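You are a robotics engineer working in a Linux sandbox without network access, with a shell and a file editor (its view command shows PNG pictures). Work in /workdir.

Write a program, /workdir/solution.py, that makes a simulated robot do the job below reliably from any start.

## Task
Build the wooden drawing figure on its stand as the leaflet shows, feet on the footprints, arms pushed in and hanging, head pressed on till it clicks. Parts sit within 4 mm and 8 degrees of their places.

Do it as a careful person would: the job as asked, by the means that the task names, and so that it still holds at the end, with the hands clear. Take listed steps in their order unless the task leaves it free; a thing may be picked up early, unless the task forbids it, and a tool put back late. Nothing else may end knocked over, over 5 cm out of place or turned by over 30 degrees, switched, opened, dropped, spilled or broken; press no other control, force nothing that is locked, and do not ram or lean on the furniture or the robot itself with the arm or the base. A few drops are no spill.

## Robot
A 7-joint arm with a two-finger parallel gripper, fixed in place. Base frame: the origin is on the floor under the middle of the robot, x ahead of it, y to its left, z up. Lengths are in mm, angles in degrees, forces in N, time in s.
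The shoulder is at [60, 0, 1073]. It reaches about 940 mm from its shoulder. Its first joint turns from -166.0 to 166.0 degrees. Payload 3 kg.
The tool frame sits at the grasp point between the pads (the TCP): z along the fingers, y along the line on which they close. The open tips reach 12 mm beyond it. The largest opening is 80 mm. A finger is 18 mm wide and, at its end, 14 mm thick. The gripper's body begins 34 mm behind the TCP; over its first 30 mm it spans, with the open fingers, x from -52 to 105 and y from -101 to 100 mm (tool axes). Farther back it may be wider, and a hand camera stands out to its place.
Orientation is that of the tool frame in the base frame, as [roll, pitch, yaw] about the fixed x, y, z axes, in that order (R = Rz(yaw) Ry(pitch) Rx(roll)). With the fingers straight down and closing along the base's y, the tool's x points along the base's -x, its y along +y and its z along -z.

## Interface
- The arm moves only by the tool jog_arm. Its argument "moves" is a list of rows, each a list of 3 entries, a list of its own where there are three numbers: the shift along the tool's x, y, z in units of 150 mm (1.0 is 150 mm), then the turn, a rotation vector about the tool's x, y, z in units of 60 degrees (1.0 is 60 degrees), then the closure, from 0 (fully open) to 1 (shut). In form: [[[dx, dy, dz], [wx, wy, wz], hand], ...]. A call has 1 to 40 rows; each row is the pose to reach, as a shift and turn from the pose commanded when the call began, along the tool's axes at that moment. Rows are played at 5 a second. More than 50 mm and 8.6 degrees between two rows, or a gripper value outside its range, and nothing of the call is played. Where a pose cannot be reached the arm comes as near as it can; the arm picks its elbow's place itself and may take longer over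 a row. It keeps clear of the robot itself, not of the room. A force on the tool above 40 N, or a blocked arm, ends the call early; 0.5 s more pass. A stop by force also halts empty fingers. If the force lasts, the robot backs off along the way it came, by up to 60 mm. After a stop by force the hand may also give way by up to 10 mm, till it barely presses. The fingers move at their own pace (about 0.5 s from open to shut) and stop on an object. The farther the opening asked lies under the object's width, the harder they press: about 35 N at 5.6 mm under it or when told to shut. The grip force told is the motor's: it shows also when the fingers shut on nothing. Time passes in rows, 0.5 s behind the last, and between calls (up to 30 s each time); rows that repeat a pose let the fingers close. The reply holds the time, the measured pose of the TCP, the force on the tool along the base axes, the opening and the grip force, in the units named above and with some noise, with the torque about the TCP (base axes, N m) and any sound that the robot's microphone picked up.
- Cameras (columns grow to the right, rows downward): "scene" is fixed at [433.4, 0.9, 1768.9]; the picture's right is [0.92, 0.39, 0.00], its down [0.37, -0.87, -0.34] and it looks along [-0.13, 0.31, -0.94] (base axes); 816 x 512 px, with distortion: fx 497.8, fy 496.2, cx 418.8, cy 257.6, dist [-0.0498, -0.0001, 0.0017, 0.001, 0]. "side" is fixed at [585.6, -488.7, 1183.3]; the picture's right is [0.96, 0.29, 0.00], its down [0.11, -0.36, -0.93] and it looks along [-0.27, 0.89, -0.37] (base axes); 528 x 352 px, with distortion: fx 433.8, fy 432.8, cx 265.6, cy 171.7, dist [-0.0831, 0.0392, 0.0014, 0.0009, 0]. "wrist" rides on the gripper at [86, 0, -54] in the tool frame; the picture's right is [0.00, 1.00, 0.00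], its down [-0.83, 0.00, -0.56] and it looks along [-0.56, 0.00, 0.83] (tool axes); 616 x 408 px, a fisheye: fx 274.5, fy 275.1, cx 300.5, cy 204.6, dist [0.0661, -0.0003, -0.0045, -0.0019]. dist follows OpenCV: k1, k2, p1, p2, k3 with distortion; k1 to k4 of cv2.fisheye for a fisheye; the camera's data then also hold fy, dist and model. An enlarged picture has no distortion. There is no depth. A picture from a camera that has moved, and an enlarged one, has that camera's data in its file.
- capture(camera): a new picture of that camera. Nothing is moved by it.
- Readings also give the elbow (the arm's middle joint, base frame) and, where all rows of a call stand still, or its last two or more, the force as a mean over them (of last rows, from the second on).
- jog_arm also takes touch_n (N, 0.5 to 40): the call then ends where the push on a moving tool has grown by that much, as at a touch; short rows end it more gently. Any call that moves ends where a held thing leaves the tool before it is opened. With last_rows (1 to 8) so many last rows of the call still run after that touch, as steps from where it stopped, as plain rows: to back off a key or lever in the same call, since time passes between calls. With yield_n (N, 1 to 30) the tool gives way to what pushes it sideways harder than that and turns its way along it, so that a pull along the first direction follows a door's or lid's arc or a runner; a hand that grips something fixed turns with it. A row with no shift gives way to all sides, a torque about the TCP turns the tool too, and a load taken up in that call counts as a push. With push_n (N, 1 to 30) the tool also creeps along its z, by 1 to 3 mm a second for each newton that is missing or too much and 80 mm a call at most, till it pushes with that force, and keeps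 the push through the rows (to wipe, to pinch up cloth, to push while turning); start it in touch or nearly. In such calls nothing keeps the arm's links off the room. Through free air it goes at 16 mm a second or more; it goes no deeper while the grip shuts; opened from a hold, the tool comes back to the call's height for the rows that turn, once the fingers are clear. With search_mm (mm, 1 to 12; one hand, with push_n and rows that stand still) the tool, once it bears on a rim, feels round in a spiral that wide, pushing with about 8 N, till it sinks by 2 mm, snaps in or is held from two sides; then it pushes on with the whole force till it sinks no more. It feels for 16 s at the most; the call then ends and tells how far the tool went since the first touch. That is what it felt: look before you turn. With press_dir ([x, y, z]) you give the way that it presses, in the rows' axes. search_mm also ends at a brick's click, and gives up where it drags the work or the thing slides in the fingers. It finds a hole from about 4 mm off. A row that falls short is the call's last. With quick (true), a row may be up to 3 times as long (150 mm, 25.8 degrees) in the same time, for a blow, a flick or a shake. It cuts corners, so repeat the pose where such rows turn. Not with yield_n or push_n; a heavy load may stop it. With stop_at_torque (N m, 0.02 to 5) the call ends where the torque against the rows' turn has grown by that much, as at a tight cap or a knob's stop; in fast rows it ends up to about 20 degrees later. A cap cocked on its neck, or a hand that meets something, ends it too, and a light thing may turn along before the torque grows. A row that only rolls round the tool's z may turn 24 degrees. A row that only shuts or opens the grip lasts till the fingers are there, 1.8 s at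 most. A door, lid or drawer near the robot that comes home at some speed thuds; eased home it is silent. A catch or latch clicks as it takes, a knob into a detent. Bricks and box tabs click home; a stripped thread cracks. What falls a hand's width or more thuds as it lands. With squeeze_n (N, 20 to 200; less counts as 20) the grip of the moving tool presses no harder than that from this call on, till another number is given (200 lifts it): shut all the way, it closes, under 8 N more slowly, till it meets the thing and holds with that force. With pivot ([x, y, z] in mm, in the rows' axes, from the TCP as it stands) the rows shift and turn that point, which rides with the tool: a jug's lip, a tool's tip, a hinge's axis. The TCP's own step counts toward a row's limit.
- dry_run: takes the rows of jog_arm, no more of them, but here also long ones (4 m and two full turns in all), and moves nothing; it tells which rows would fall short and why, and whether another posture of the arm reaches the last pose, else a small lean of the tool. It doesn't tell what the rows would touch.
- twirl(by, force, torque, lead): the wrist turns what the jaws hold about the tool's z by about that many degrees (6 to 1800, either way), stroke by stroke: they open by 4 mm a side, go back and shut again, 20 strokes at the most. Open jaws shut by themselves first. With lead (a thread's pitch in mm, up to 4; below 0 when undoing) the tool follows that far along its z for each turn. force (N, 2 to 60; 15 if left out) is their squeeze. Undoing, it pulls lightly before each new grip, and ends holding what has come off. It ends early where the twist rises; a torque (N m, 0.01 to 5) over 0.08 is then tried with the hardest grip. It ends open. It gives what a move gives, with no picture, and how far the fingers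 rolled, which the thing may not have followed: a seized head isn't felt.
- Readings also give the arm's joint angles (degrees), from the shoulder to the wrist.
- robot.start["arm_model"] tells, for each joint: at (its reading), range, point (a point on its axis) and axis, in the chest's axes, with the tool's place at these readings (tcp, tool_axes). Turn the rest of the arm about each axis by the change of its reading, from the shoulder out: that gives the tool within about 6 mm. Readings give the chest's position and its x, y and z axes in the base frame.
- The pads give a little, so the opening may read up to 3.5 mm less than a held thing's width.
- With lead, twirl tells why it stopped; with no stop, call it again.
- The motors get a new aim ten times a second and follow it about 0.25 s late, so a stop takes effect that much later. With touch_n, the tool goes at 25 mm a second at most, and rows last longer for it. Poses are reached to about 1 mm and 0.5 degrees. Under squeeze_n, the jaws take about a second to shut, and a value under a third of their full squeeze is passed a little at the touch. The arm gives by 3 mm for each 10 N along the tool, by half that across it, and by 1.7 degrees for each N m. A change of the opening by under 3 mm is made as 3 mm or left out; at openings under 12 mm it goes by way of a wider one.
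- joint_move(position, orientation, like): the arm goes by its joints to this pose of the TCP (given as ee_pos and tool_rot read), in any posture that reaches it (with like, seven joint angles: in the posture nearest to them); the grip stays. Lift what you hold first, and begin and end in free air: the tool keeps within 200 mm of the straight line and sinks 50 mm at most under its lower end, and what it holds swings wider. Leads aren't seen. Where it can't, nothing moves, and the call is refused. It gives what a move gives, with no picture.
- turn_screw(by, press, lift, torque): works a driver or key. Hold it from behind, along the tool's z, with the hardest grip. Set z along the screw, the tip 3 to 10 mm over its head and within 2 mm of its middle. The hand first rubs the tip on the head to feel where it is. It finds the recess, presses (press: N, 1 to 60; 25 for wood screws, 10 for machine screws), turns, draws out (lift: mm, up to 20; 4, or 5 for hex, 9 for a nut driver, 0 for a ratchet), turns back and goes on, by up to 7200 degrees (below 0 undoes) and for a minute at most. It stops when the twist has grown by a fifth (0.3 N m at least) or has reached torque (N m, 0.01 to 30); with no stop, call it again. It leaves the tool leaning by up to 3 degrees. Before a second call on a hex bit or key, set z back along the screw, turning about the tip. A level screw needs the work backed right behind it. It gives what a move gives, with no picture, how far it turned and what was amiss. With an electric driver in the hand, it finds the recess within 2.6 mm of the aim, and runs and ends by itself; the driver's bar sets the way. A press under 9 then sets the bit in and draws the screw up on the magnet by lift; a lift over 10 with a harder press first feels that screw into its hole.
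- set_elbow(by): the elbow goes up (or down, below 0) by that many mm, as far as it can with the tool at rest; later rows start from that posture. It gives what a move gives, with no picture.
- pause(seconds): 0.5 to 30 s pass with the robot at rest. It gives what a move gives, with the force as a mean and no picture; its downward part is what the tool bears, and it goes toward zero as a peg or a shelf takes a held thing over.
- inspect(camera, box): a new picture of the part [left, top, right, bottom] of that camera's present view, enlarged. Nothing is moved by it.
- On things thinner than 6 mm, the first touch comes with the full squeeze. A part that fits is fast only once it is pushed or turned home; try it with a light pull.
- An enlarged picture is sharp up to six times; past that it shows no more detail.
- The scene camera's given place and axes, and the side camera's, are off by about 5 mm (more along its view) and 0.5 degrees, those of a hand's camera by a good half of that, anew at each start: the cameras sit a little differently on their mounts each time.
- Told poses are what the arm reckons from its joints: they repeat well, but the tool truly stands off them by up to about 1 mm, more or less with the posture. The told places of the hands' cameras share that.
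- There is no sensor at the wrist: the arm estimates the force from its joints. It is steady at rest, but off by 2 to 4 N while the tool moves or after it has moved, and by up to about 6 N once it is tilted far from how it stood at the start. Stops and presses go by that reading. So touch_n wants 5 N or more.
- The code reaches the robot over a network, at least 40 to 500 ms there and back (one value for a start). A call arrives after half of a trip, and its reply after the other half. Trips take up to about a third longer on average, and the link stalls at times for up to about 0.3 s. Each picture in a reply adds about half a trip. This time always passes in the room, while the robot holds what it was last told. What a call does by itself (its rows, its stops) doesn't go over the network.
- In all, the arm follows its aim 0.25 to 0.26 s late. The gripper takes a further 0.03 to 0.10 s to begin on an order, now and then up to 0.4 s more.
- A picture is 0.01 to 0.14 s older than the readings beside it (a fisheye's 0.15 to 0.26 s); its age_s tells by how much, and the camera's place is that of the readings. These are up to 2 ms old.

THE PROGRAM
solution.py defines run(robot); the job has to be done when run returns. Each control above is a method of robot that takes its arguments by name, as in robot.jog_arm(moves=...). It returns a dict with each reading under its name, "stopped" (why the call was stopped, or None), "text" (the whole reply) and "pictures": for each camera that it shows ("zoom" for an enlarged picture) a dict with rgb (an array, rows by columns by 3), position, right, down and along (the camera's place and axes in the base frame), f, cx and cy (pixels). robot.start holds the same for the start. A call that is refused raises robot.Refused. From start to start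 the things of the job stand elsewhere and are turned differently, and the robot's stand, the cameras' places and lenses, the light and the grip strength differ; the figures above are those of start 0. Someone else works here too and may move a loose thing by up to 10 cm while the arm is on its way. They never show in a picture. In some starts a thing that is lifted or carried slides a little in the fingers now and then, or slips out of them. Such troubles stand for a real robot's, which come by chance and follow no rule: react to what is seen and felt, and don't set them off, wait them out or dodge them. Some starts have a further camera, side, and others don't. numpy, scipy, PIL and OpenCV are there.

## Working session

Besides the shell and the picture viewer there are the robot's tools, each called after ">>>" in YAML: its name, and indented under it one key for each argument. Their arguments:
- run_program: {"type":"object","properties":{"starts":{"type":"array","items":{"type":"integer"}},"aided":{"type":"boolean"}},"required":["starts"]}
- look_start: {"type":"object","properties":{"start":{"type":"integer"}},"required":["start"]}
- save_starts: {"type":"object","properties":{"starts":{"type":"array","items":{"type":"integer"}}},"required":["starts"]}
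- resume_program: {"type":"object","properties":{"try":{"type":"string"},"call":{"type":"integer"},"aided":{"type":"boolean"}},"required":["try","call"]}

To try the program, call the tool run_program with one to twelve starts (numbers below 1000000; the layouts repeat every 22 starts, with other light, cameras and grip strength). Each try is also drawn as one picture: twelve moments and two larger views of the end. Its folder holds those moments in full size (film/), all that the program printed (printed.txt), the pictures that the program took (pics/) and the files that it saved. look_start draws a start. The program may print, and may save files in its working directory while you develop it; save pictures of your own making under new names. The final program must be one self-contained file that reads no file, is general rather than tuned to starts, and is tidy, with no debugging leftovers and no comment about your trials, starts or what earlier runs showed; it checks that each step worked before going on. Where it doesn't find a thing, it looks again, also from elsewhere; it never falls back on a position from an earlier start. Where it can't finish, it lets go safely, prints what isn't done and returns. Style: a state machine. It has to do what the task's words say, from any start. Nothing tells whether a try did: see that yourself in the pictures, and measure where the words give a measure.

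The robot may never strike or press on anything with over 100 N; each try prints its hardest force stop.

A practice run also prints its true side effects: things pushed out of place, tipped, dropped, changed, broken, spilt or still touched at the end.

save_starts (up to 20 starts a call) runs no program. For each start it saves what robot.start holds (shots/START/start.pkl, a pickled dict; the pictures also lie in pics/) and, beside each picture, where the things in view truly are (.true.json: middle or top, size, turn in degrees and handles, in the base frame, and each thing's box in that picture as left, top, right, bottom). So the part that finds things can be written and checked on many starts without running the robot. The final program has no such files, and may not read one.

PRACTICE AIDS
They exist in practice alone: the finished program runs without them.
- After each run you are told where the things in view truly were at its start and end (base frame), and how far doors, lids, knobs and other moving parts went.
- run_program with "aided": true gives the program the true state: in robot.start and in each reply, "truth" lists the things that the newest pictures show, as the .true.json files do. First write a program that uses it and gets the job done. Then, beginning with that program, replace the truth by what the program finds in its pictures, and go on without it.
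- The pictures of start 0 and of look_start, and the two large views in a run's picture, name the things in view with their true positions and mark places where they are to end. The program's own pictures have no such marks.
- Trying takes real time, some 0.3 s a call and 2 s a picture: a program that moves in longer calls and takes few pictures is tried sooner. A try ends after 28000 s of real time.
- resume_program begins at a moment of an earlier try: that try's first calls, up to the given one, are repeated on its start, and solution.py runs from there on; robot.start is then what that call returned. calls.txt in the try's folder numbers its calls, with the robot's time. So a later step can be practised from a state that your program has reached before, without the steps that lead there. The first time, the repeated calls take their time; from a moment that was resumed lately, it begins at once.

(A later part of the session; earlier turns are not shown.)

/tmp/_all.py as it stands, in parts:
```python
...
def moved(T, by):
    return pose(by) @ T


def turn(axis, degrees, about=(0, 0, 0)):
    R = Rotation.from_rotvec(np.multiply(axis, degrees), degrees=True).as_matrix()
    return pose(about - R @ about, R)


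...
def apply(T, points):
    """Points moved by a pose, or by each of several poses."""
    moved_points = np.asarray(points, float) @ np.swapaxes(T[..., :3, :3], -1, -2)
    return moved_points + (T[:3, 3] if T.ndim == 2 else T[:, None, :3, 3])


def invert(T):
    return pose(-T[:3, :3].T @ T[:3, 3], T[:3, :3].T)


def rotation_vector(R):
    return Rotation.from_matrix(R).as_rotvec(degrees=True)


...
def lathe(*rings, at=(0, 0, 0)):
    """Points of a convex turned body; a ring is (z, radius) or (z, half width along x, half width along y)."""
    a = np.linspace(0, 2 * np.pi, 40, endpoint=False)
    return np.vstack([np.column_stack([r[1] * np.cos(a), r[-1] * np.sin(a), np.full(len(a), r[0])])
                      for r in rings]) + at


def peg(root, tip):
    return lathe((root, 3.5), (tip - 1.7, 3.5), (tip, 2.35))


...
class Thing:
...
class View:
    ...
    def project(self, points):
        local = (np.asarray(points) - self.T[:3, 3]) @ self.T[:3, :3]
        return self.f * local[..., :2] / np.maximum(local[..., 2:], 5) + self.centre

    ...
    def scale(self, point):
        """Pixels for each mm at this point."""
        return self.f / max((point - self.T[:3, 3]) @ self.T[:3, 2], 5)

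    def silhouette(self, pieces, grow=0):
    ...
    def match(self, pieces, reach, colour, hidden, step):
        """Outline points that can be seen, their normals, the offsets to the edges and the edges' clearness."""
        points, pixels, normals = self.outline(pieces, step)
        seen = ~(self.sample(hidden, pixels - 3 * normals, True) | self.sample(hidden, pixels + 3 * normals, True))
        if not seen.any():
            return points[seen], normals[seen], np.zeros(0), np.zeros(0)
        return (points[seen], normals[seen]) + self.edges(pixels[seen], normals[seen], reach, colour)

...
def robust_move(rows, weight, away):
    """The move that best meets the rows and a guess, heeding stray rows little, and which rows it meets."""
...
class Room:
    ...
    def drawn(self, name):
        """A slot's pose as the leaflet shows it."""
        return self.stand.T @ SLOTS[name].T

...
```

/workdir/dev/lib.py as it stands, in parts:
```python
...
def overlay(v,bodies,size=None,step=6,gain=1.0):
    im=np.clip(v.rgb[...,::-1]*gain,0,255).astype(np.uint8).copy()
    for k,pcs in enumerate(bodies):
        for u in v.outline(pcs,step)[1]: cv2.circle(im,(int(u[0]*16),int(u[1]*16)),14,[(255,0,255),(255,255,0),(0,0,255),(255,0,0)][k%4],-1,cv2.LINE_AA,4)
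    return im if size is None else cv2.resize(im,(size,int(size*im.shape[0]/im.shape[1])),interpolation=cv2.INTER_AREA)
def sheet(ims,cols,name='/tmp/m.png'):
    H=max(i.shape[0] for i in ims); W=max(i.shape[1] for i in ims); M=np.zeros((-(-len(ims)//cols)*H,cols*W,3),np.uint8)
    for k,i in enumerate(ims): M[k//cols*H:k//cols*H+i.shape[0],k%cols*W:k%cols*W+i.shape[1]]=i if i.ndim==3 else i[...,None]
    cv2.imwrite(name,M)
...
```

```bash
cd /workdir && cat src/f_hand.py src/g_plan.py
```

```text
# ---------------------------------------------------------------------------------------------------- the robot

class Trouble(Exception):
    """A step went otherwise than planned."""


class Refusal(Trouble):
    """The robot would not make a move."""


class Hand:
    """Moves the robot's tool, takes pictures with its camera and keeps its latest readings.

    `load` is the part in the jaws, with its pose in the tool frame.
    """

    def __init__(self, robot):
        self.robot, self.chain = robot, Chain(robot.start)
        self.closure, self.load = 0.0, None
        self.note(robot.start)
        self.lens = robot.start["pictures"]["wrist"]
        self.camera = invert(self.at) @ camera_pose(self.lens)
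        self.mount, self.gains = np.eye(4), np.ones(3)

    def note(self, reply):
        self.at = pose(reply["ee_pos"], Rotation.from_euler("xyz", reply["tool_rot"], degrees=True).as_matrix())
        self.q, self.gap = np.array(reply["joint angles"], float), reply["finger_gap"]
        self.stopped, self.heard = reply.get("stopped"), str(reply.get("heard", ""))

    def order(self, control, **arguments):
        try:
            self.note(control(**arguments))
        except self.robot.Refused as refusal:
            raise Refusal(f"the robot refused a move: {refusal}") from refusal
        if self.load and self.gap < EMPTY_GAP:
            self.load = None
            raise Trouble("the part slipped out of the fingers")
        if self.stopped and "touch_n" not in arguments:
            raise Trouble(f"the arm was stopped: {self.stopped}")

    def slide(self, goal, step=30, touch=None):
        """Goes straight to a pose. With `touch` (N), tells whether a touch ended the move."""
        change = invert(self.at) @ goal
        way, twist = change[:3, 3], rotation_vector(change[:3, :3])
        count = int(np.clip(max(np.linalg.norm(way) / step, np.linalg.norm(twist) / 5) + 1, 1, 40))
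        rows = [[list(way * i / count / 150), list(twist * i / count / 60), self.closure] for i in range(1, count + 1)]
        self.order(self.robot.jog_arm, moves=rows, **({"touch_n": touch} if touch else {}))
        return bool(self.stopped)

    def swing(self, goal, q):
        """Goes to a pose by the joints; tells whether the robot found a way."""
        angles = Rotation.from_matrix(goal[:3, :3]).as_euler("xyz", degrees=True)
        try:
            self.order(self.robot.joint_move, position=list(goal[:3, 3]), orientation=list(angles), like=list(q))
        except Refusal:
            return False
        return True

    def set_gap(self, gap):
        self.load, self.closure = None, float(np.clip(1 - gap / 80, 0, 1))
        self.order(self.robot.jog_arm, moves=[[[0, 0, 0], [0, 0, 0], self.closure]] * 2)

    def wait(self, seconds):
        self.order(self.robot.pause, seconds=seconds)

    def carried(self):
        return Thing(self.load.kind, self.at @ self.load.T)

    def viewpoint(self, target, azimuth, elevation, distance, lead=8):
        """The tool pose that sees the target from there, `lead` degrees off the picture's middle, clear of the jaws."""
        place = target + distance * turn(np.cross(heading(azimuth), Z), elevation)[:3, :3] @ heading(azimuth)
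        along = -turn(np.cross(heading(azimuth), Z), elevation - lead)[:3, :3] @ heading(azimuth)
        return pose(place, axes(along, heading(azimuth - 90))) @ invert(self.camera)

    def would_see(self, tools, points):
        """For each tool pose, the share of the points that the camera sees past the hand and its load."""
        local = apply(np.array([invert(tool @ self.camera) for tool in tools]), points)
        rays = local / np.linalg.norm(local, axis=-1, keepdims=True)
        seen = (np.abs(rays[..., 0]) < 0.75) & (np.abs(rays[..., 1]) < 0.6) & (rays[..., 2] > 0.5)
        blocks = hand_pieces(self.gap, 0.5)[:6] + self.load.pieces
        for block in blocks:
            cone = apply(invert(self.camera), block)
            sides = ConvexHull(cone[:, :2] / np.maximum(cone[:, 2:], 5)).equations
            flat = local[..., :2] / np.maximum(local[..., 2:], 5)
            seen &= (flat @ sides[:, :2].T + sides[:, 2]).max(-1) > 0.02
        return seen.mean(1)

    def photograph(self, points, of_load=False):
        """An enlarged picture of the hand camera that takes in these points."""
        local = apply(invert(self.at @ self.camera), points)
        off_axis = np.hypot(local[:, 0], local[:, 1]) + 1e-9
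        angle = np.arctan2(off_axis, local[:, 2])
        radius = self.lens["f"] * angle * (1 + self.lens["dist"][0] * angle ** 2)
        size = np.array(self.lens["rgb"].shape[1::-1])
        pixels = np.clip(local[:, :2] * (radius / off_axis)[:, None] + [self.lens["cx"], self.lens["cy"]], 0, size)
        half = int(np.clip(np.ptp(pixels, axis=0).max() / 2 + 12, 50, size[1] / 2 - 4))
        middle = np.clip((pixels.min(0) + pixels.max(0)) / 2, half, size - half).astype(int)
        reply = self.robot.inspect(camera="wrist", box=[int(n) for n in (*(middle - half), *(middle + half))])
        view = View(reply["pictures"]["zoom"], self.gains)
        self.at = moved(self.at, (view.told - self.at @ self.camera)[:3, 3])
        self.gains, view.T = view.gains, view.told @ self.mount
        view.covered = view.silhouette([apply(self.at, p) for p in hand_pieces(self.gap, 0.5)[:7]], 2)
        if self.load and not of_load:
            view.covered |= view.silhouette(self.carried().pieces, round(1.5 * view.scale(self.at[:3, 3])))
        return view


class Pilot:
    """Takes the hand through free air, on the lowest way that keeps it and its load clear of all things."""

    def __init__(self, hand, room):
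        self.hand, self.room, self.chain = hand, room, hand.chain

    def free_space(self, clearance, tools, q):
        space, load = np.minimum(clearance.of_hand(tools, self.hand.gap), clearance.of_links(q)), self.hand.load
        if load:
            above = self.room.headroom(apply(tools @ load.T, load.shape.corners)).min(1)
            space = np.minimum(space, np.minimum(clearance.of_load(tools @ load.T, load.shape), above))
        return space

    def can_slide(self, clearance, start, end, margin):
        """Whether the straight way between two poses near the present one is within reach and clear."""
        tools = line(start, end)
        q, reached = self.chain.solve(tools, np.tile(self.hand.q, (len(tools), 1)), ease=False, steps=12)
        return reached.all() and self.free_space(clearance, tools, q).min() >= margin

    def leg(self, start, q_start, goal, q_goal):
        """Tool poses and joint angles along a straight line of the joints."""
        count = int(max(np.abs(q_goal - q_start).max() / 1.5, 3))
        share = np.linspace(0, 1, count + 1)[:, None]
        q = q_start + share * (q_goal - q_start)
        tools = self.chain.forward(q)[0]
        tools[:, :3, 3] += (1 - share) * (start - tools[0])[:3, 3] + share * (goal - tools[-1])[:3, 3]
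        tools[-1] = goal
        return tools, q

    def route(self, clearance, goal, q_goal, margin):
        """The legs of a clear way to the goal, or None."""
        ends, q_ends = np.array([self.hand.at, goal]), np.array([self.hand.q, q_goal])
        space_at_ends = self.free_space(clearance, ends, q_ends)
        if space_at_ends[1] < 0:
            return None
        low, high = np.sort(ends[:, 2, 3])
        for level in np.r_[np.arange(low, high - 20, 45), high + np.array([0, 25, 50, 80, 120, 170, 230, 300, 380])]:
            raised = np.array([moved(T, Z * max(0, level - T[2, 3])) for T in ends])
            q_raised, reached = self.chain.solve(raised, q_ends, ease=False, steps=20)
            if not reached.all():
                continue
            stops = [(ends[0], q_ends[0])]
            stops += [(raised[i], q_raised[i]) for i in (0, 1) if level > ends[i, 2, 3] + 1] + [(goal, q_goal)]
            legs = [self.leg(*a, *b) for a, b in zip(stops, stops[1:])]
            tools, q = (np.concatenate(column) for column in zip(*legs))
            from_ends = np.linalg.norm(tools[:, None, :3, 3] - ends[:, :3, 3], axis=2)
            wanted = np.minimum(margin, (space_at_ends - 1.5 + 0.1 * from_ends).min(1))
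            if np.all(self.free_space(clearance, tools, q) >= wanted):
                return legs
        return None

    def travel(self, *goals, like=None):
        """Goes to the first of these poses that can be reached, in a posture like the given one; tells if it did."""
        clearance = Clearance(self.room, self.chain)
        for margin in (TRANSIT_MARGIN, 3):
            for goal in goals:
                if like is None:
                    (q,), (strain,) = self.chain.postures(goal, lambda q: np.abs(q - self.hand.q).max(1) / 200)
                    reached = np.isfinite(strain)
                else:
                    (q,), (reached,) = self.chain.solve(goal, [like], ease=False, steps=20)
                legs = self.route(clearance, goal, q, margin) if reached else None
                if legs and self.follow(legs):
                    return True
        return False

    def follow(self, legs):
        return all(self.hand.swing(tools[i], q[i]) for tools, q in legs
                   for i in np.linspace(0, len(q) - 1, math.ceil(len(q) / 30) + 1)[1:].astype(int))

    def views(self, points, *sights):
        """Pictures of the points from about these (azimuth, elevation, distance), where the hand can get there."""
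        target, views = (points.min(0) + points.max(0)) / 2, []
        options = [(0, 0, 1), (0, 8, 1), (15, 0, 1), (-15, 0, 1), (0, 8, 1.25), (0, -10, 1), (30, 0, 1), (-30, 0, 1)]
        for azimuth, elevation, distance in sights:
            poses = [self.hand.viewpoint(target, azimuth + a, elevation + e, distance * d) for a, e, d in options]
            if self.travel(*poses):
                views.append(self.hand.photograph(points))
        return views


# ---------------------------------------------------------------------------------------------------- planning

@dataclass(eq=False)
class Grip:
    """A way to take a part: the tool's pose in the part's frame, the width held, the opening and the arm's posture.

    With a `twist` the jaws come askew and turn a lying part square as they close. With `overhead` the hand comes
    down from above rather than along its fingers.
    """
    T: np.ndarray
    width: float
    opening: float
    cost: float = 0
    twist: float = 0
    overhead: bool = False
    q: np.ndarray = None

    def on(self, part):
        """The tool's pose at which the jaws close."""
        tool = part.T @ self.T
        return turn(Z, self.twist, tool[:3, 3]) @ tool if self.twist else tool


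@dataclass(eq=False)
class Goal:
    """Where a part is to go: into a slot, turned by `spin` about its peg, or (with no slot) to rest at T."""
    T: np.ndarray
    cost: float = 0
    slot: Slot = None
    spin: float = 0
    standoff: float = 50

    @property
    def out(self):
        return self.T[:3, :3] @ self.slot.axis if self.slot else Z


@dataclass(eq=False)
class Plan:
    """How a part gets to its goal: the grip, the shifts that lift it out, and the arm's posture at the goal."""
    part: Thing
    grip: Grip
    goal: Goal
    q: np.ndarray
    cost: float
    exit: list = ()


def lean_of(tools):
    return np.degrees(np.arccos(np.clip(-tools[..., 2, 2], -1, 1)))


def approach(tools, overhead):
    """The poses that lead to a grip, from the grip outwards."""
    near = [backed(tools, back) for back in (0, 20, LAST_LOOK)]
    return near + [moved(near[-1], Z * far) if overhead else backed(near[-1], far) for far in (25, 50, 75, 100)]


def slot_goals(room, slot):
    """The ways in which a part can go into a slot. An arm is best let go when it nearly hangs."""
    seat = room.seat(slot)
    if slot.kind == "arm":
        spins = np.outer((0, 10, 17, 25, 35, 45, 60, 75, 90), (1, -1)).ravel()[1:]
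        return [Goal(seat @ turn(slot.axis, spin), abs(spin) / 40, slot, spin, 70) for spin in spins]
    spins = range(0, 360, 15 if slot.kind in ROUND else 360 if slot.kind == "lower leg" else 180)
    top = max([part.corners[:, 2].max() for part in room.built.values()] + [seat[2, 3] + slot.travel])
    return [Goal(seat @ turn(slot.axis, spin), 0, slot, spin, top - seat[2, 3] + 35) for spin in spins]


def rest_goals(room, part):
    """Free, level places to put a part down, best standing, else the way it lay."""
    spots = np.column_stack([grid(*[np.arange(-600, 601, 25)] * 2) + room.stand.T[:2, 3], np.zeros(49 ** 2)])
    spots[:, 2] = room.ground(spots)
    reach = part.shape.radius if part.kind == "arm" else 40
    level = np.ptp(room.ground(spots[:, None] + lathe((0, reach))[::5]), axis=1) < 1
    handy = np.abs(np.linalg.norm(spots[:, :2], axis=1) - 550) < 150
    spots = spots[level & handy & (room.table.depth(spots) > 80) & (room.headroom(spots + 200 * Z) > 190)]
    space = cKDTree(room.obstacles(part)[:, :2]).query(spots[:, :2])[0]
    merit = np.minimum(space, 140) - 0.1 * np.linalg.norm(spots - part.middle, axis=1)
    merit[space < reach + 15] = -np.inf
    attitudes = [(part.T[:3, :3], 1.5)] + [(np.eye(3), 0)] * (part.kind not in ("head", "arm"))
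    goals = []
    while len(goals) < 60 and np.isfinite(merit).any():
        spot = spots[merit.argmax()]
        for R, cost in attitudes:
            T = pose(R=R)
            T = moved(T, -np.r_[apply(T, part.shape.middle)[:2], apply(T, part.shape.corners)[:, 2].min()])
            goals += [Goal(moved(H @ T, spot), cost + (140 - merit.max()) / 50) for H in headings(0, 30)]
        merit[np.linalg.norm(spots - spot, axis=1) < 90] = -np.inf
    return goals


class Planner:
    """Chooses how to grip a part so that the hand is clear of all things both where it takes it and where it goes."""

    def __init__(self, room, chain, part, slack=0.0):
        self.room, self.chain, self.part, self.slack = room, chain, part, slack
        self.clearance, self.skin = Clearance(room, chain, without=part), Cloud(part.shape.skin)

    def price(self, ways, comfort):
        """The cost and the posture for candidates whose hand passes these (tool poses, gaps); the first is the end."""
        space = np.full(len(ways[0][0]), 99.0)
        for tools, gaps in ways:
            rows = space >= 0
            space[rows] = np.minimum(space[rows], self.clearance.of_hand(tools[rows], gaps[rows]) + self.slack)
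        cost, postures = np.full(len(space), np.inf), np.zeros((len(space), 7))
        rows = np.flatnonzero(space >= 0)
        if len(rows):
            q, strain = self.chain.postures(ways[0][0][rows], lambda q: 9 * ramp(self.clearance.of_links(q), 25, 0))
            for tools, _ in ways[::2]:
                passed, reached = self.chain.solve(tools[rows], q, ease=False, steps=10)
                roomy = np.minimum(passed - self.chain.low, self.chain.high - passed).min(1) > 7
                strain[~reached | ~roomy | (self.clearance.of_links(passed) < 5)] = np.inf
            cost[rows], postures[rows] = 0.3 * strain + ramp(space[rows], comfort, 0) ** 2, q
        return cost, postures

    def candidates(self, twists):
        """All grips with about level jaws, from above or from the side, the cheapest first."""
        part, grips = self.part, []
        leans, depths = np.arange(-130, 131, 10), (3, 5.5, 8)
        tips = np.array([turn(Y, lean) @ pose(R=axes(-Z, X)) @ shift(z=-depth) for lean in leans for depth in depths])
        shallow = np.tile([0.05, 0, 0.25], len(leans))
        end_on = 0.5 * ramp(np.abs(np.repeat(leans, len(depths)) + 58), 35, 15)
        for site in GRIP_SITES[part.kind]:
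            hand = np.vstack(hand_pieces(site.width + 9))
            for spin in site.spins or azimuth_of(part.T[2, :3]) + np.arange(0, 360, 15):
                poses = shift(z=site.height) @ turn(Z, spin) @ turn(X, site.skew) @ tips
                tools = part.T @ poses
                roll, lean = np.abs(tools[:, 2, 1]), lean_of(tools)
                costs = site.cost + shallow + end_on + (lean / 60) ** 2 + 2 * roll
                rows = np.flatnonzero((roll < 0.4) & (lean < 95))
                rows = rows[self.room.headroom(apply(tools[rows], hand)).min(1) >= 0]
                for twist in twists:
                    span = round((site.width + 22 * abs(heading(twist)[1])) / heading(twist)[0])
                    grips += [Grip(poses[i], site.width, span + play, costs[i] + cost + abs(twist) / 30, twist)
                              for i in rows for play, cost in ((16, 0), (9, 0.5))]
        return sorted(grips, key=lambda grip: grip.cost)

    def suits(self, grip):
        """Whether the hand meets the part with its pads alone."""
        entry = invert(self.part.T) @ grip.on(self.part)
        checks = [(grip.T, grip.width + RELEASE_PLAY)] + [(entry, grip.opening)] * bool(grip.twist)
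        return (all(self.skin.from_hand([backed(T, back) for back in (0, 12, 25)], gap, 0.6).min() >= 0
                    for T, gap in checks) and self.skin.from_hand(grip.T, grip.width + 1.5, 0).min() >= 0)

    def grips(self, enough=70, twists=(0,)):
        """Grips that the hand can get to."""
        candidates, found = self.candidates(twists), []
        for first in range(0, len(candidates), 150):
            batch = np.array(candidates[first:first + 150])
            tools, gaps = np.array([g.on(self.part) for g in batch]), np.array([g.opening for g in batch])
            rows = np.flatnonzero(self.clearance.of_hand(tools, gaps) >= 0)
            rows = rows[np.array([self.suits(grip) for grip in batch[rows]], bool)]
            for overhead in (False, True):
                costs, postures = self.price([(way, gaps[rows]) for way in approach(tools[rows], overhead)], 14)
                found += [replace(grip, cost=grip.cost + cost, overhead=overhead, q=q)
                          for grip, cost, q in zip(batch[rows], costs, postures) if np.isfinite(cost)]
                rows = rows[np.isinf(costs)]
            if len(found) >= enough:
                break
        return found

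    def placings(self, grips, goals, enough=25):
        """Plans that take the part with one of the grips to one of the goals, the cheapest first."""
        pairs = [(grip, goal) for grip in grips for goal in goals]
        if not pairs:
            return []
        tools = np.array([goal.T @ grip.T for grip, goal in pairs])
        costs = np.array([grip.cost + goal.cost for grip, goal in pairs]) + (lean_of(tools) / 70) ** 2
        order = [i for i in np.argsort(costs) if lean_of(tools[i]) < 100]
        plans = []
        for first in range(0, len(order), 100):
            rows = order[first:first + 100]
            ends, widths = tools[rows], np.array([pairs[i][0].width for i in rows])
            lifts = np.array([pose(pairs[i][1].out * pairs[i][1].standoff) - np.eye(4) for i in rows])
            ways = [(backed(ends, back), widths + RELEASE_PLAY) for back in (0, 20, 45, 60, BACK_OFF)]
            ways += [(ends + lifts * share, widths) for share in (0.12, 0.3, 0.6, 1)]
            plans += [Plan(self.part, *pairs[i], q, costs[i] + cost)
                      for i, cost, q in zip(rows, *self.price(ways, 5)) if np.isfinite(cost)]
            if len(plans) >= enough:
                break
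        return sorted(plans, key=lambda plan: plan.cost)

    def exit(self, grip):
        """Shifts that take the gripped part from its place into free air, round what is above it; or None."""
        start, hold, shape = grip.on(self.part), invert(grip.T), self.part.shape
        turning = [turn(Z, grip.twist * share, start[:3, 3]) @ self.part.T for share in np.linspace(0, 1, 6)]
        space = self.clearance.of_load(turning, shape)
        least = min(2, space[0] - 1)
        asides = [0 * X] + [heading(azimuth) * far for far in (40, 90) for azimuth in range(0, 360, 45)]
        for aside in asides if space.min() >= least else ():
            corners = [0 * Z, 20 * Z, 20 * Z + aside]
            way = np.concatenate([line(moved(start, a), moved(start, b)) for a, b in zip(corners, corners[1:])])
            tools = np.concatenate([way, [moved(way[-1], Z * z) for z in range(30, 181, 10)]])
            hand, load = self.clearance.of_hand(tools, grip.width), self.clearance.of_load(tools @ hold, shape)
            if hand.min() >= 0 and load.min() >= least:
                tight = np.flatnonzero(np.minimum(hand, load)[len(way):] < TRANSIT_MARGIN)
                shifts = corners[1:] * bool(aside.any()) + [corners[-1] + Z * (40 + 10 * max(tight, default=-1))]
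                poses = [moved(start, by) for by in shifts]
                if self.chain.solve(poses, [grip.q] * len(poses), ease=False, steps=15)[1].all():
                    return shifts
        return None

    def carry(self, grips, goals):
        """The cheapest plan that lifts the part and takes it to one of the goals; or None."""
        while plans := self.placings(grips, goals):
            for plan in plans:
                if plan.grip in grips:
                    plan.exit = self.exit(plan.grip)
                    if plan.exit:
                        return plan
                    grips = [grip for grip in grips if grip is not plan.grip]
        return None


def plan_step(room, chain, slots, look_ahead=True):
    """The plan for the next of these slots; of a pair, the one that also leaves a good way for the other part."""
    parts = [part for part in room.loose if part.kind == slots[0].kind]
    options = []
    for part in parts:
        planner = Planner(room, chain, part)
        grips = planner.grips()
        options += [plan for plan in (planner.carry(grips, slot_goals(room, slot)) for slot in slots) if plan]
    if look_ahead and len(slots) > 1 and len(parts) > 1:
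        for plan in options:
            others = [slot for slot in slots if slot is not plan.goal.slot]
            second = plan_step(room.with_built(plan.part, plan.goal.slot), chain, others, False)
            plan.cost += second.cost if second else 20
    return min(options, key=lambda plan: plan.cost, default=None)


def plan_detour(room, chain, kind):
    """A plan that puts a part of this kind, or else one that is in its way, where it is easier to take; or None."""
    wanted = [part for part in room.loose if part.kind == kind]
    distances = {part: min(np.linalg.norm(part.middle - other.middle) for other in wanted) for part in room.loose}
    for part in sorted(room.loose, key=distances.get):
        if distances[part] < 140:
            planner = Planner(room, chain, part)
            lying_rod = part.kind in ("arm", "thigh", "lower leg") and abs(part.T[2, 2]) < 0.5
            twists = (0, 15, -15, 30, -30, 45, -45) if lying_rod else (0,)
            plan = planner.carry(planner.grips(25, twists), rest_goals(room, part))
            if plan:
                return plan
    return None


def plan_touch_up(room, chain, slot):
    """A plan that takes a built part where it sits and sets it right; or None."""
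    planner = Planner(room, chain, room.built[slot.name])
    plans = planner.placings(planner.grips(25), [Goal(room.seat(slot), slot=slot, standoff=0)])
    return plans[0] if plans else None
```

```bash
cd /workdir && cat dev/build.sh dev/wrap.py dev/lib.py dev/s1.py
```

```text
#!/bin/bash
# build.sh final | dev [extra python] | resume RUNDIR CALL STATE [extra python]
cd /workdir
cat src/[a-y]_*.py > solution.py
[ "$1" = final ] && exit
cat dev/wrap.py >> solution.py
if [ "$1" = resume ]; then
  f=$(ls runs/$2*/s$(printf %04d $3)_$4.xz runs/$2*/*/s$(printf %04d $3)_$4.xz 2>/dev/null | head -1)
  echo "_RESUME = ($3, '$(base64 -w0 $f)')" >> solution.py; echo "$5" >> solution.py
else echo "$2" >> solution.py; fi
python -c "import ast;ast.parse(open('solution.py').read())"


# ======================================================================== development only
import time as _time, pickle as _pickle, traceback as _tb, json as _json
np.set_printoptions(precision=1, suppress=True, linewidth=200)
_S = dict(n=0, calls=0, truth=None, clock=0, t0=_time.time(), job=None, fits=[])
class _Robot:
    def __init__(s, r): s._r = r; s.start = r.start; s.Refused = r.Refused
    def __getattr__(s, name):
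        f = getattr(s._r, name)
        def call(**a):
            try: rep = f(**a)
            except s.Refused as e:
                _S['calls'] += 1; print('      REFUSED', name, e, {k: np.round(v) for k, v in a.items() if k != 'moves'}, 'from', np.round(_S['rep']['joint angles'])); raise
            _S['calls'] += 1; _S['clock'] = rep.get('clock', _S['clock'])
            if 'truth' in rep: _S['truth'] = rep['truth']
            if rep.get('heard'): print('      heard', rep['heard'], 'call', _S['calls'])
            if rep.get('stopped') and 'touch_n' not in a: print('      stopped', rep['stopped'], rep.get('contact_force'))
            _S['rep'] = rep
            return rep
        return call
def _patch(cls, name, after):
    f = getattr(cls, name) if isinstance(cls, type) else cls[name]
    def g(*a, **k):
        r = f(*a, **k); after(r, *a, **k); return r
    g.__name__ = name
    setattr(cls, name, g) if isinstance(cls, type) else cls.__setitem__(name, g)
def _tag(v, *a, **k): v.call = _S['calls']; v.at = a[0].at.copy(); v.gap = a[0].gap
_patch(Hand, 'photograph', _tag)
def _save(tag, views, pieces, fit):
    ims = []
    for v in views:
        im = np.clip(v.rgb[..., ::-1], 0, 255).astype(np.uint8).copy(); im[v.covered] //= 2
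        for u in v.outline([apply(fit.T, p) for p in pieces], 9)[1]:
            cv2.circle(im, (int(u[0] * 16), int(u[1] * 16)), 20, (255, 0, 255), -1, cv2.LINE_AA, 4)
        ims.append(cv2.resize(im, (520, 520), interpolation=cv2.INTER_AREA))
    cv2.imwrite('f%04d_%s.jpg' % (_S['calls'], tag.replace(' ', '_')), np.hstack(ims), [cv2.IMWRITE_JPEG_QUALITY, 80])
def _d(T0, T1, R=np.eye(3), at=np.zeros(3)):
    return '%s %s' % ((apply(T1, at) - apply(T0, at)) @ R, rotation_vector(T1[:3, :3] @ T0[:3, :3].T) @ R)
def _ml(fit, views, room, part):
    print('    loose %-11s n%d sup %.2f/%d d %s' % (part.kind, len(views), fit.support, fit.seen, _d(part.T, fit.T, at=part.shape.middle)))
    _save('loose ' + part.kind, views, part.shape.pieces, fit)
def _mh(fit, view, tool, part):
    print('    held  %-11s sup %.2f/%d d %s gap %.1f' % (part.kind, fit.support, fit.seen, _d(part.T, fit.T, tool[:3, :3], apply(invert(part.T), tool[:3, 3])), view.gap))
    _save('held ' + part.kind, [view], part.shape.pieces, fit)
def _mb(fit, views, room, slot, turning=True):
    D = room.drawn(slot.name)
    print('    built %-15s n%d sup %.2f/%d vs drawn %s' % (slot.name, len(views), fit.support, fit.seen, _d(D, fit.T, room.stand.T[:3, :3])))
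    if not turning or slot.name == list(room.built)[-1] or fit.support < 0.5: _save('built ' + slot.name, views, SHAPES[slot.kind].pieces, fit)
def _mf(fit, views, room):
    print('    prints n%d sup %.2f/%d d %s' % (len(views), fit.support, fit.seen, _d(room.stand.T, fit.T))); _save('prints', views, FOOTPRINTS, fit)
for _n, _f in (('measure_loose', _ml), ('measure_held', _mh), ('measure_built', _mb), ('measure_footprints', _mf)): _patch(globals(), _n, _f)
_patch(globals(), 'fit_mount', lambda r, *a: print('    mount', r[0][:3, 3], rotation_vector(r[0][:3, :3]).round(2).tolist(), 'sup %.2f' % r[1].support, 'stand', r[1].T[:3, 3], round(azimuth_of(r[1].T[:3, 0]), 1)))
_patch(globals(), 'find_parts', lambda r, *a: print('    parts', [(p.kind, p.middle.round().astype(int).tolist(), round(angle_between(p.T[:3, 2], Z))) for p in r[0]], 'strays', len(r[1])))
_patch(globals(), 'shows_strays', lambda r, *a: r and print('    strays seen'))
_patch(Job, 'press', lambda r, s, seated, force: print('    press %d -> h %.1f F %s gap %.1f' % (force, r, _S['rep']['contact_force'], s.hand.gap)))
_patch(Job, 'sights', lambda r, s, target, h, c: print('    sights h %.0f' % h, [((p - r[0])[:3, 3].round().astype(int).tolist(), round(float(s.hand.would_see([p], target)[0]), 2)) for p in r[1]]))
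def _describe(plan, room):
    G = plan.grip.on(plan.part); P = plan.goal.T @ plan.grip.T; S = room.stand.T
    return '%s tilt %.0f cost %.2f | z %.1f open %.0f/%.0f tw %d%s | pick lean %.0f | place lean %.0f from %.0f cam %s spin %d | exit %s' % (plan.goal.slot.name if plan.goal.slot else 'REST ' + plan.part.kind, angle_between(plan.part.T[:3, 2], Z), plan.cost, plan.grip.T[2, 3], plan.grip.width, plan.grip.opening, plan.grip.twist, ' over' * plan.grip.overhead, lean_of(G), lean_of(P), azimuth_of(-P[:3, 2] @ S[:3, :3]), 'up' if P[2, 0] > 0.05 else 'down' if P[2, 0] < -.05 else '-', plan.goal.spin, np.round(plan.exit[-1]) if len(plan.exit) else '')
def _dump(job, state):
    h = job.hand
    d = dict(room=job.room, plan=job.plan, zones=job.zones, way_back=job.way_back, at_figure=job.at_figure, counts=job.counts, state=state,
             hand={k: getattr(h, k) for k in ('closure', 'load', 'camera', 'mount', 'gains', 'at', 'q', 'gap')}, chain=vars(h.chain), lens={k: (v if k != 'rgb' else np.zeros(v.shape, bool)[:, :, :0]) for k, v in h.lens.items()})
    def plain(o, memo={}):
        if isinstance(o, (Thing, Room, Plan, Grip, Goal, TableTop)):
            if id(o) not in seen: seen[id(o)] = r = {'__cls': type(o).__name__}; r.update({k: plain(v) for k, v in vars(o).items()})
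            return seen[id(o)]
        if isinstance(o, Slot): return {'__slot': o.name}
        if isinstance(o, dict): return {k: plain(v) for k, v in o.items()}
        if isinstance(o, list): return [plain(v) for v in o]
        if isinstance(o, np.ndarray) and o.size > 20000 and o.dtype == float: return o.astype(np.float16)
        return o
    seen = {}
    import lzma
    open('s%04d_%s.xz' % (_S['calls'], state), 'wb').write(lzma.compress(_pickle.dumps(plain(d)), preset=0))
def _unplain(o, seen):
    if isinstance(o, dict):
        if '__slot' in o: return SLOTS[o['__slot']]
        if '__cls' in o:
            if id(o) not in seen:
                seen[id(o)] = r = object.__new__(globals()[o['__cls']]); vars(r).update({k: _unplain(v, seen) for k, v in o.items() if k != '__cls'})
            return seen[id(o)]
        return {k: _unplain(v, seen) for k, v in o.items()}
    if isinstance(o, list): return [_unplain(v, seen) for v in o]
    if isinstance(o, np.ndarray) and o.dtype == np.float16: return o.astype(float)
    return o
def _undump(blob):
    import lzma
    return _unplain(_pickle.loads(lzma.decompress(blob)), {})
_RESUME = None
def run(robot):
    robot = _Robot(robot); first = 'find_stand'
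    if _RESUME:
        import base64
        d = _undump(base64.b64decode(_RESUME[1])); _S['calls'] = _RESUME[0]
        job = object.__new__(Job); h = object.__new__(Hand); h.robot = robot; h.chain = object.__new__(Chain); vars(h.chain).update(d['chain']); h.lens = d['lens']; vars(h).update(d['hand']); h.stopped = None; h.heard = ''
        job.robot, job.hand, job.chain, job.room = robot, h, h.chain, d['room']; job.pilot = Pilot(h, job.room); job.counts = Counter(d['counts'])
        for k in ('plan', 'zones', 'way_back', 'at_figure'): setattr(job, k, d[k])
        first = d['state']
    else: job = Job(robot)
    state = getattr(job, first); troubles = []; plan = None
    while state:
        name = state.__name__
        if job.plan is not plan and job.plan: plan = job.plan; print('  PLAN', _describe(plan, job.room))
        print('[%d|%.0fs|%.0f] %s' % (_S['calls'], _S['clock'], _time.time() - _S['t0'], name))
        if name in ('choose', 'approach', 'check', 'check_hold', 'align', 'recover', 'survey', 'set_on', 'push_in'): _dump(job, name)
        if _STOP and _STOP(job, name): break
        try: state = state()
        except Trouble as trouble:
            print('  TROUBLE %s: %s' % (name, trouble)); troubles.append('%d %s: %s' % (_S['calls'], name, str(trouble)[:60])); state = job.after_trouble()
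        except Exception:
            print(_tb.format_exc()[-900:]); break
    print('TROUBLES', troubles); print('MISFIT', {n: np.round(job.room.misfit(SLOTS[n]), 1).tolist() for n in job.room.built}); job.report()
_STOP = None
import glob,json,pickle,time,sys
_src=''.join(open(f).read() for f in sorted(glob.glob('/workdir/src/[a-y]_*.py')))
open('/tmp/_all.py','w').write(_src)
exec(compile(_src,'/tmp/_all.py','exec'))
np.set_printoptions(precision=2,suppress=True,linewidth=170)
def loadview(f,mount=None):
    z=json.load(open(f[:-3]+'json')); z['rgb']=cv2.imread(f)[...,::-1].copy(); v=View(z,np.ones(3))
    if mount is not None: v.T=v.told@mount
    return v
def mount_of(m): return pose(m[:3],Rotation.from_rotvec(m[3:],degrees=True).as_matrix())
def overlay(v,bodies,size=None,step=6,gain=1.0):
    im=np.clip(v.rgb[...,::-1]*gain,0,255).astype(np.uint8).copy()
    for k,pcs in enumerate(bodies):
        for u in v.outline(pcs,step)[1]: cv2.circle(im,(int(u[0]*16),int(u[1]*16)),14,[(255,0,255),(255,255,0),(0,0,255),(255,0,0)][k%4],-1,cv2.LINE_AA,4)
    return im if size is None else cv2.resize(im,(size,int(size*im.shape[0]/im.shape[1])),interpolation=cv2.INTER_AREA)
def sheet(ims,cols,name='/tmp/m.png'):
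    H=max(i.shape[0] for i in ims); W=max(i.shape[1] for i in ims); M=np.zeros((-(-len(ims)//cols)*H,cols*W,3),np.uint8)
    for k,i in enumerate(ims): M[k//cols*H:k//cols*H+i.shape[0],k%cols*W:k%cols*W+i.shape[1]]=i if i.ndim==3 else i[...,None]
    cv2.imwrite(name,M)
def loadrun(d,mount=None):
    log=json.load(open(d+'/log.json')); F=sorted(glob.glob(d+'/pics/*zoom.png')); out={}; g=np.ones(3)
    for tag,e in log.items():
        f=F[e['n']]; z=json.load(open(f[:-3]+'json')); z['rgb']=cv2.imread(f)[...,::-1].copy(); v=View(z,g); g=v.gains
        if mount is not None: v.T=v.told@mount
        v.covered=v.silhouette([apply(np.array(e['at']),p) for p in hand_pieces(e['gap'],0.5)[:7]],2); out[tag]=v
    return out
RUNS=sorted(glob.glob('/workdir/runs/01[67]_*'),key=lambda d:int(d.split('start')[1]))
exec(open('/workdir/dev/wrap.py').read().split('def _unplain')[1].join(['def _unplain','']).split('_RESUME = None')[0].replace('_pickle','pickle'))
def state(run,call,name): return _undump(open(glob.glob('/workdir/runs/%s*/s%04d_%s.xz'%(run,call,name))[0],'rb').read())
def zoomviews(run,mount):
    out=[]; g=np.ones(3)
    for f in sorted(glob.glob('/workdir/runs/%s*/pics/*zoom.png'%run)):
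        z=json.load(open(f[:-3]+'json')); z['rgb']=cv2.imread(f)[...,::-1].copy(); v=View(z,g); g=v.gains; v.T=v.told@mount; v.file=f; out.append(v)
    return out
from lib import *
d=state('024_start0',430,'choose'); room=d['room']; V=zoomviews('026_start0',d['hand']['mount']); log=json.load(open('../runs/026_start0/log.json'))
print(len(V),[(i,e['names'][0][:5],e['a'],e['e']) for i,e in enumerate(log)])
for v,e in zip(V,log): v.covered=v.silhouette([apply(np.array(e['at']),p) for p in hand_pieces(e['gap'],0.5)[:7]],2); v.e=e
if __name__=='__main__':
    sel=[i for i,e in enumerate(log) if e['e']<=15 and e['names'][0] in('chest block','hip block')][:6]
    sheet([overlay(V[i],[room.drawn(n)[:3,3]+p@room.drawn(n)[:3,:3].T for n in log[i]['names'] for p in []] or [[apply(room.drawn(n),p) for p in SHAPES[SLOTS[n].kind].pieces] for n in log[i]['names']],520,10) for i in sel],3)
```

```bash
cd /workdir/dev && sed -i "s/V=zoomviews('026_start0',d\['hand'\]\['mount'\]);/V=zoomviews('026_start0',d['hand']['mount'])[1:];/" s1.py && python s1.py && ls ../runs/026_start0 | head -20 && cat ../runs/026_start0/printed.txt | tail -5
```

```text
31 [(0, 'chest', -90, 4), (1, 'hip b', -90, 4), (2, 'left ', -90, 4), (3, 'left ', -90, 4), (4, 'chest', -135, 25), (5, 'hip b', -135, 25), (6, 'left ', -135, 25), (7, 'left ', -135, 25), (8, 'chest', -180, 45), (9, 'hip b', -180, 45), (10, 'left ', -180, 45), (11, 'chest', -90, 40), (12, 'hip b', -90, 40), (13, 'left ', -90, 40), (14, 'chest', -45, 15), (15, 'hip b', -45, 15), (16, 'left ', -45, 15), (17, 'left ', -45, 15), (18, 'chest', 0, 4), (19, 'hip b', 0, 4), (20, 'left ', 0, 4), (21, 'left ', 0, 4), (22, 'chest', 0, 50), (23, 'hip b', 0, 50), (24, 'left ', 0, 50), (25, 'chest', 90, 45), (26, 'hip b', 90, 45), (27, 'left ', 90, 45), (28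, 'chest', 45, 55), (29, 'hip b', 45, 55), (30, 'left ', 45, 55)]
calls.txt
film
film.png
log.json
pics
printed.txt
s0430_choose.xz
solution.py
      REFUSED joint_move it found no way there; nothing moved {'position': array([ 309.,  397., 1266.]), 'orientation': array([-166.,   15., -161.]), 'like': array([-24., -53.,  57., 109.,  27.,  90.,  10.])} from [-10. -42.  45. 113.  20.  85. -30.]
31
TROUBLES []
MISFIT {'right lower leg': [-0.2, 0.3], 'left lower leg': [-0.4, 1.3], 'right thigh': [-0.8, 0.0], 'left thigh': [-0.4, 0.0], 'hip block': [0.5, -0.3], 'waist ball': [-0.5, 0.0], 'chest block': [-1.1, -0.5]}
Not done: the head is not on the figure; the right arm is not on the figure; the left arm is not on the figure.
```

View /tmp/m.png

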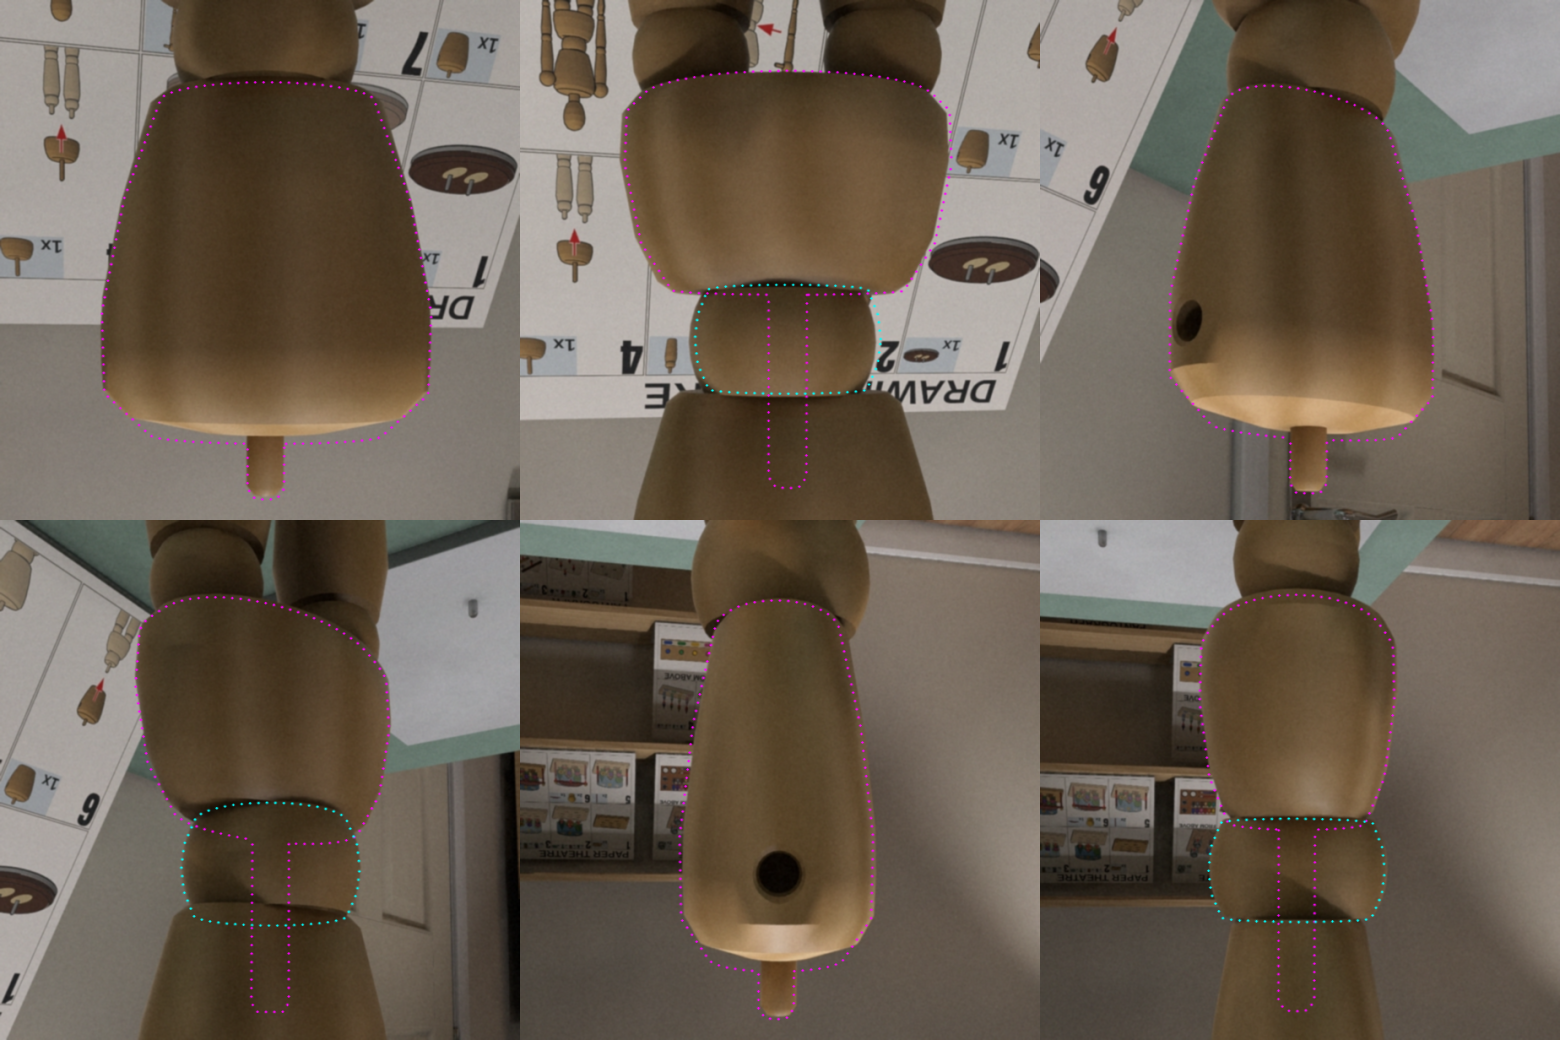

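```bash
cd /workdir/dev && cat > s2.py <<'EOF'
from s1 import *
def bundle(items, par, sig, views, iters=(3,2,1.5,1,0.7,0.5,0.5,0.4), free_pose=(3,3,0.3,1,1,3), others=lambda name:[], verbose=True):
    """items: name -> (fn(par)->pieces, T). shared params; per item pose; per view stray"""
    names=list(items); keys=list(par); P0=np.array([par[k] for k in keys],float); P=P0.copy(); Ts={n:items[n][1].copy() for n in names}
    base=[v.T.copy() for v in views]; nP=len(keys); N=nP+6*len(names)+3*len(views); err=np.zeros(N)
    spread=np.r_[[sig.get(k,2.0) for k in keys],np.tile(free_pose,len(names)),np.full(3*len(views),0.4)]
    for reach in iters:
        rows=[]; own=[]
        pieces={n:[apply(Ts[n],p) for p in items[n][0](dict(zip(keys,P)))] for n in names}
        pert={n:[[apply(Ts[n],p) for p in items[n][0](dict(zip(keys,P+0.05*e)))] for e in np.eye(nP)] for n in names}
        for vi,v in enumerate(views):
            v.T=moved(base[vi],err[nP+6*len(names)+3*vi:][:3])
            for ni,n in enumerate(names):
                if n not in v.e['all']: continue
                oth=[p for m in names if m!=n for p in pieces[m]]+others(n)
                hid=v.covered|v.silhouette(oth,3)
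                for k,pc in enumerate(pieces[n]):
                    h=hid|v.silhouette([p for j,p in enumerate(pieces[n]) if j!=k],2)
                    about=Ts[n][:3,3]; sc=v.scale(pc.mean(0)); span=int(np.clip(reach*sc,3,70))
                    pts,nor,off,clear=v.match([pc],span,wood,h,5)
                    if not len(pts): continue
                    pull=v.pull(pts,nor); J=np.zeros((len(pts),N)); s0=(v.project(pc)@nor.T); 
                    w=np.exp((s0-s0.max(0))/0.05); w/=w.sum(0)
                    for j in range(nP): J[:,j]=(w*((v.project(pert[n][j][k])@nor.T)-s0)).sum(0)/0.05
                    J[:,nP+6*ni:nP+6*ni+6]=np.column_stack([pull,np.radians(np.cross(pts-about,pull))])
                    J[:,nP+6*len(names)+3*vi:][:,:3]=-pull
                    o=np.ones(len(pts)); rows.append(np.column_stack([J,off,clear,o*max(.7,span/5),o*max(1.5,.3*sc)])); own+=[n]*len(pts)
        move,ag=robust_move(np.vstack(rows),np.diag(spread**-2.),err); err+=move; P=P0+err[:nP]
        for ni,n in enumerate(names):
            m=move[nP+6*ni:][:6]; Ts[n]=moved(turn(m[3:],1,Ts[n][:3,3])@Ts[n],m[:3])
    own=np.array(own)
    if verbose:
        print({k:round(float(p),2) for k,p in zip(keys,P)})
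        for n in names: print(n,'sup %.2f'%ag[own==n].mean(),(own==n).sum(),'pose',(invert(items[n][1])@Ts[n])[:3,3],rotation_vector((invert(items[n][1])@Ts[n])[:3,:3]))
    return dict(zip(keys,P)),Ts
for v in V: v.e['all']=set(v.e['names'])
def chest(p):
    k=p['k']; b=lathe((p['c0'],p['r0'],p['r0']*k),(p['c1'],p['r1'],p['r1']*k),(p['c2'],p['r2'],p['r2']*k),(p['c3'],p['r3'],p['r3']*k),(p['c4'],p['r4'],p['r4']*k),(p['c5'],p['r5'],p['r5']*k))
    return [b,peg(p['c5'],p['ct'])]
if __name__=='__main__':
    par=dict(k=.6,c0=0,r0=19.8,c1=18,r1=26.6,c2=38.8,r2=30.9,c3=54,r3=30.6,c4=59,r4=24.5,c5=61.5,r5=6,ct=74)
    vs=[v for v in V if 'chest block' in v.e['names']]
    P,Ts=bundle({'chest block':(chest,room.drawn('chest block'))},par,dict(k=.05),vs,free_pose=(3,3,0.05,1,1,3),others=lambda n:Thing('waist ball',room.drawn('waist ball')).pieces)
    sheet([overlay(v,[[apply(Ts['chest block'],p) for p in chest(P)]],520,10) for v in vs[:6]],3)
EOF
python s2.py | tail -3
```

```text
31 [(0, 'chest', -90, 4), (1, 'hip b', -90, 4), (2, 'left ', -90, 4), (3, 'left ', -90, 4), (4, 'chest', -135, 25), (5, 'hip b', -135, 25), (6, 'left ', -135, 25), (7, 'left ', -135, 25), (8, 'chest', -180, 45), (9, 'hip b', -180, 45), (10, 'left ', -180, 45), (11, 'chest', -90, 40), (12, 'hip b', -90, 40), (13, 'left ', -90, 40), (14, 'chest', -45, 15), (15, 'hip b', -45, 15), (16, 'left ', -45, 15), (17, 'left ', -45, 15), (18, 'chest', 0, 4), (19, 'hip b', 0, 4), (20, 'left ', 0, 4), (21, 'left ', 0, 4), (22, 'chest', 0, 50), (23, 'hip b', 0, 50), (24, 'left ', 0, 50), (25, 'chest', 90, 45), (26, 'hip b', 90, 45), (27, 'left ', 90, 45), (28, 'chest', 45, 55), (29, 'hip b', 45, 55), (30, 'left ', 45, 55)]
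{'k': 0.6, 'c0': 0.35, 'r0': 20.82, 'c1': 18.76, 'r1': 26.89, 'c2': 39.54, 'r2': 30.96, 'c3': 53.43, 'r3': 30.58, 'c4': 58.56, 'r4': 26.02, 'c5': 62.79, 'r5': 6.45, 'ct': 73.6}
chest block sup 0.97 2026 pose [ 0.24 -0.41  0.  ] [-0.03  0.1  -0.4 ]
```

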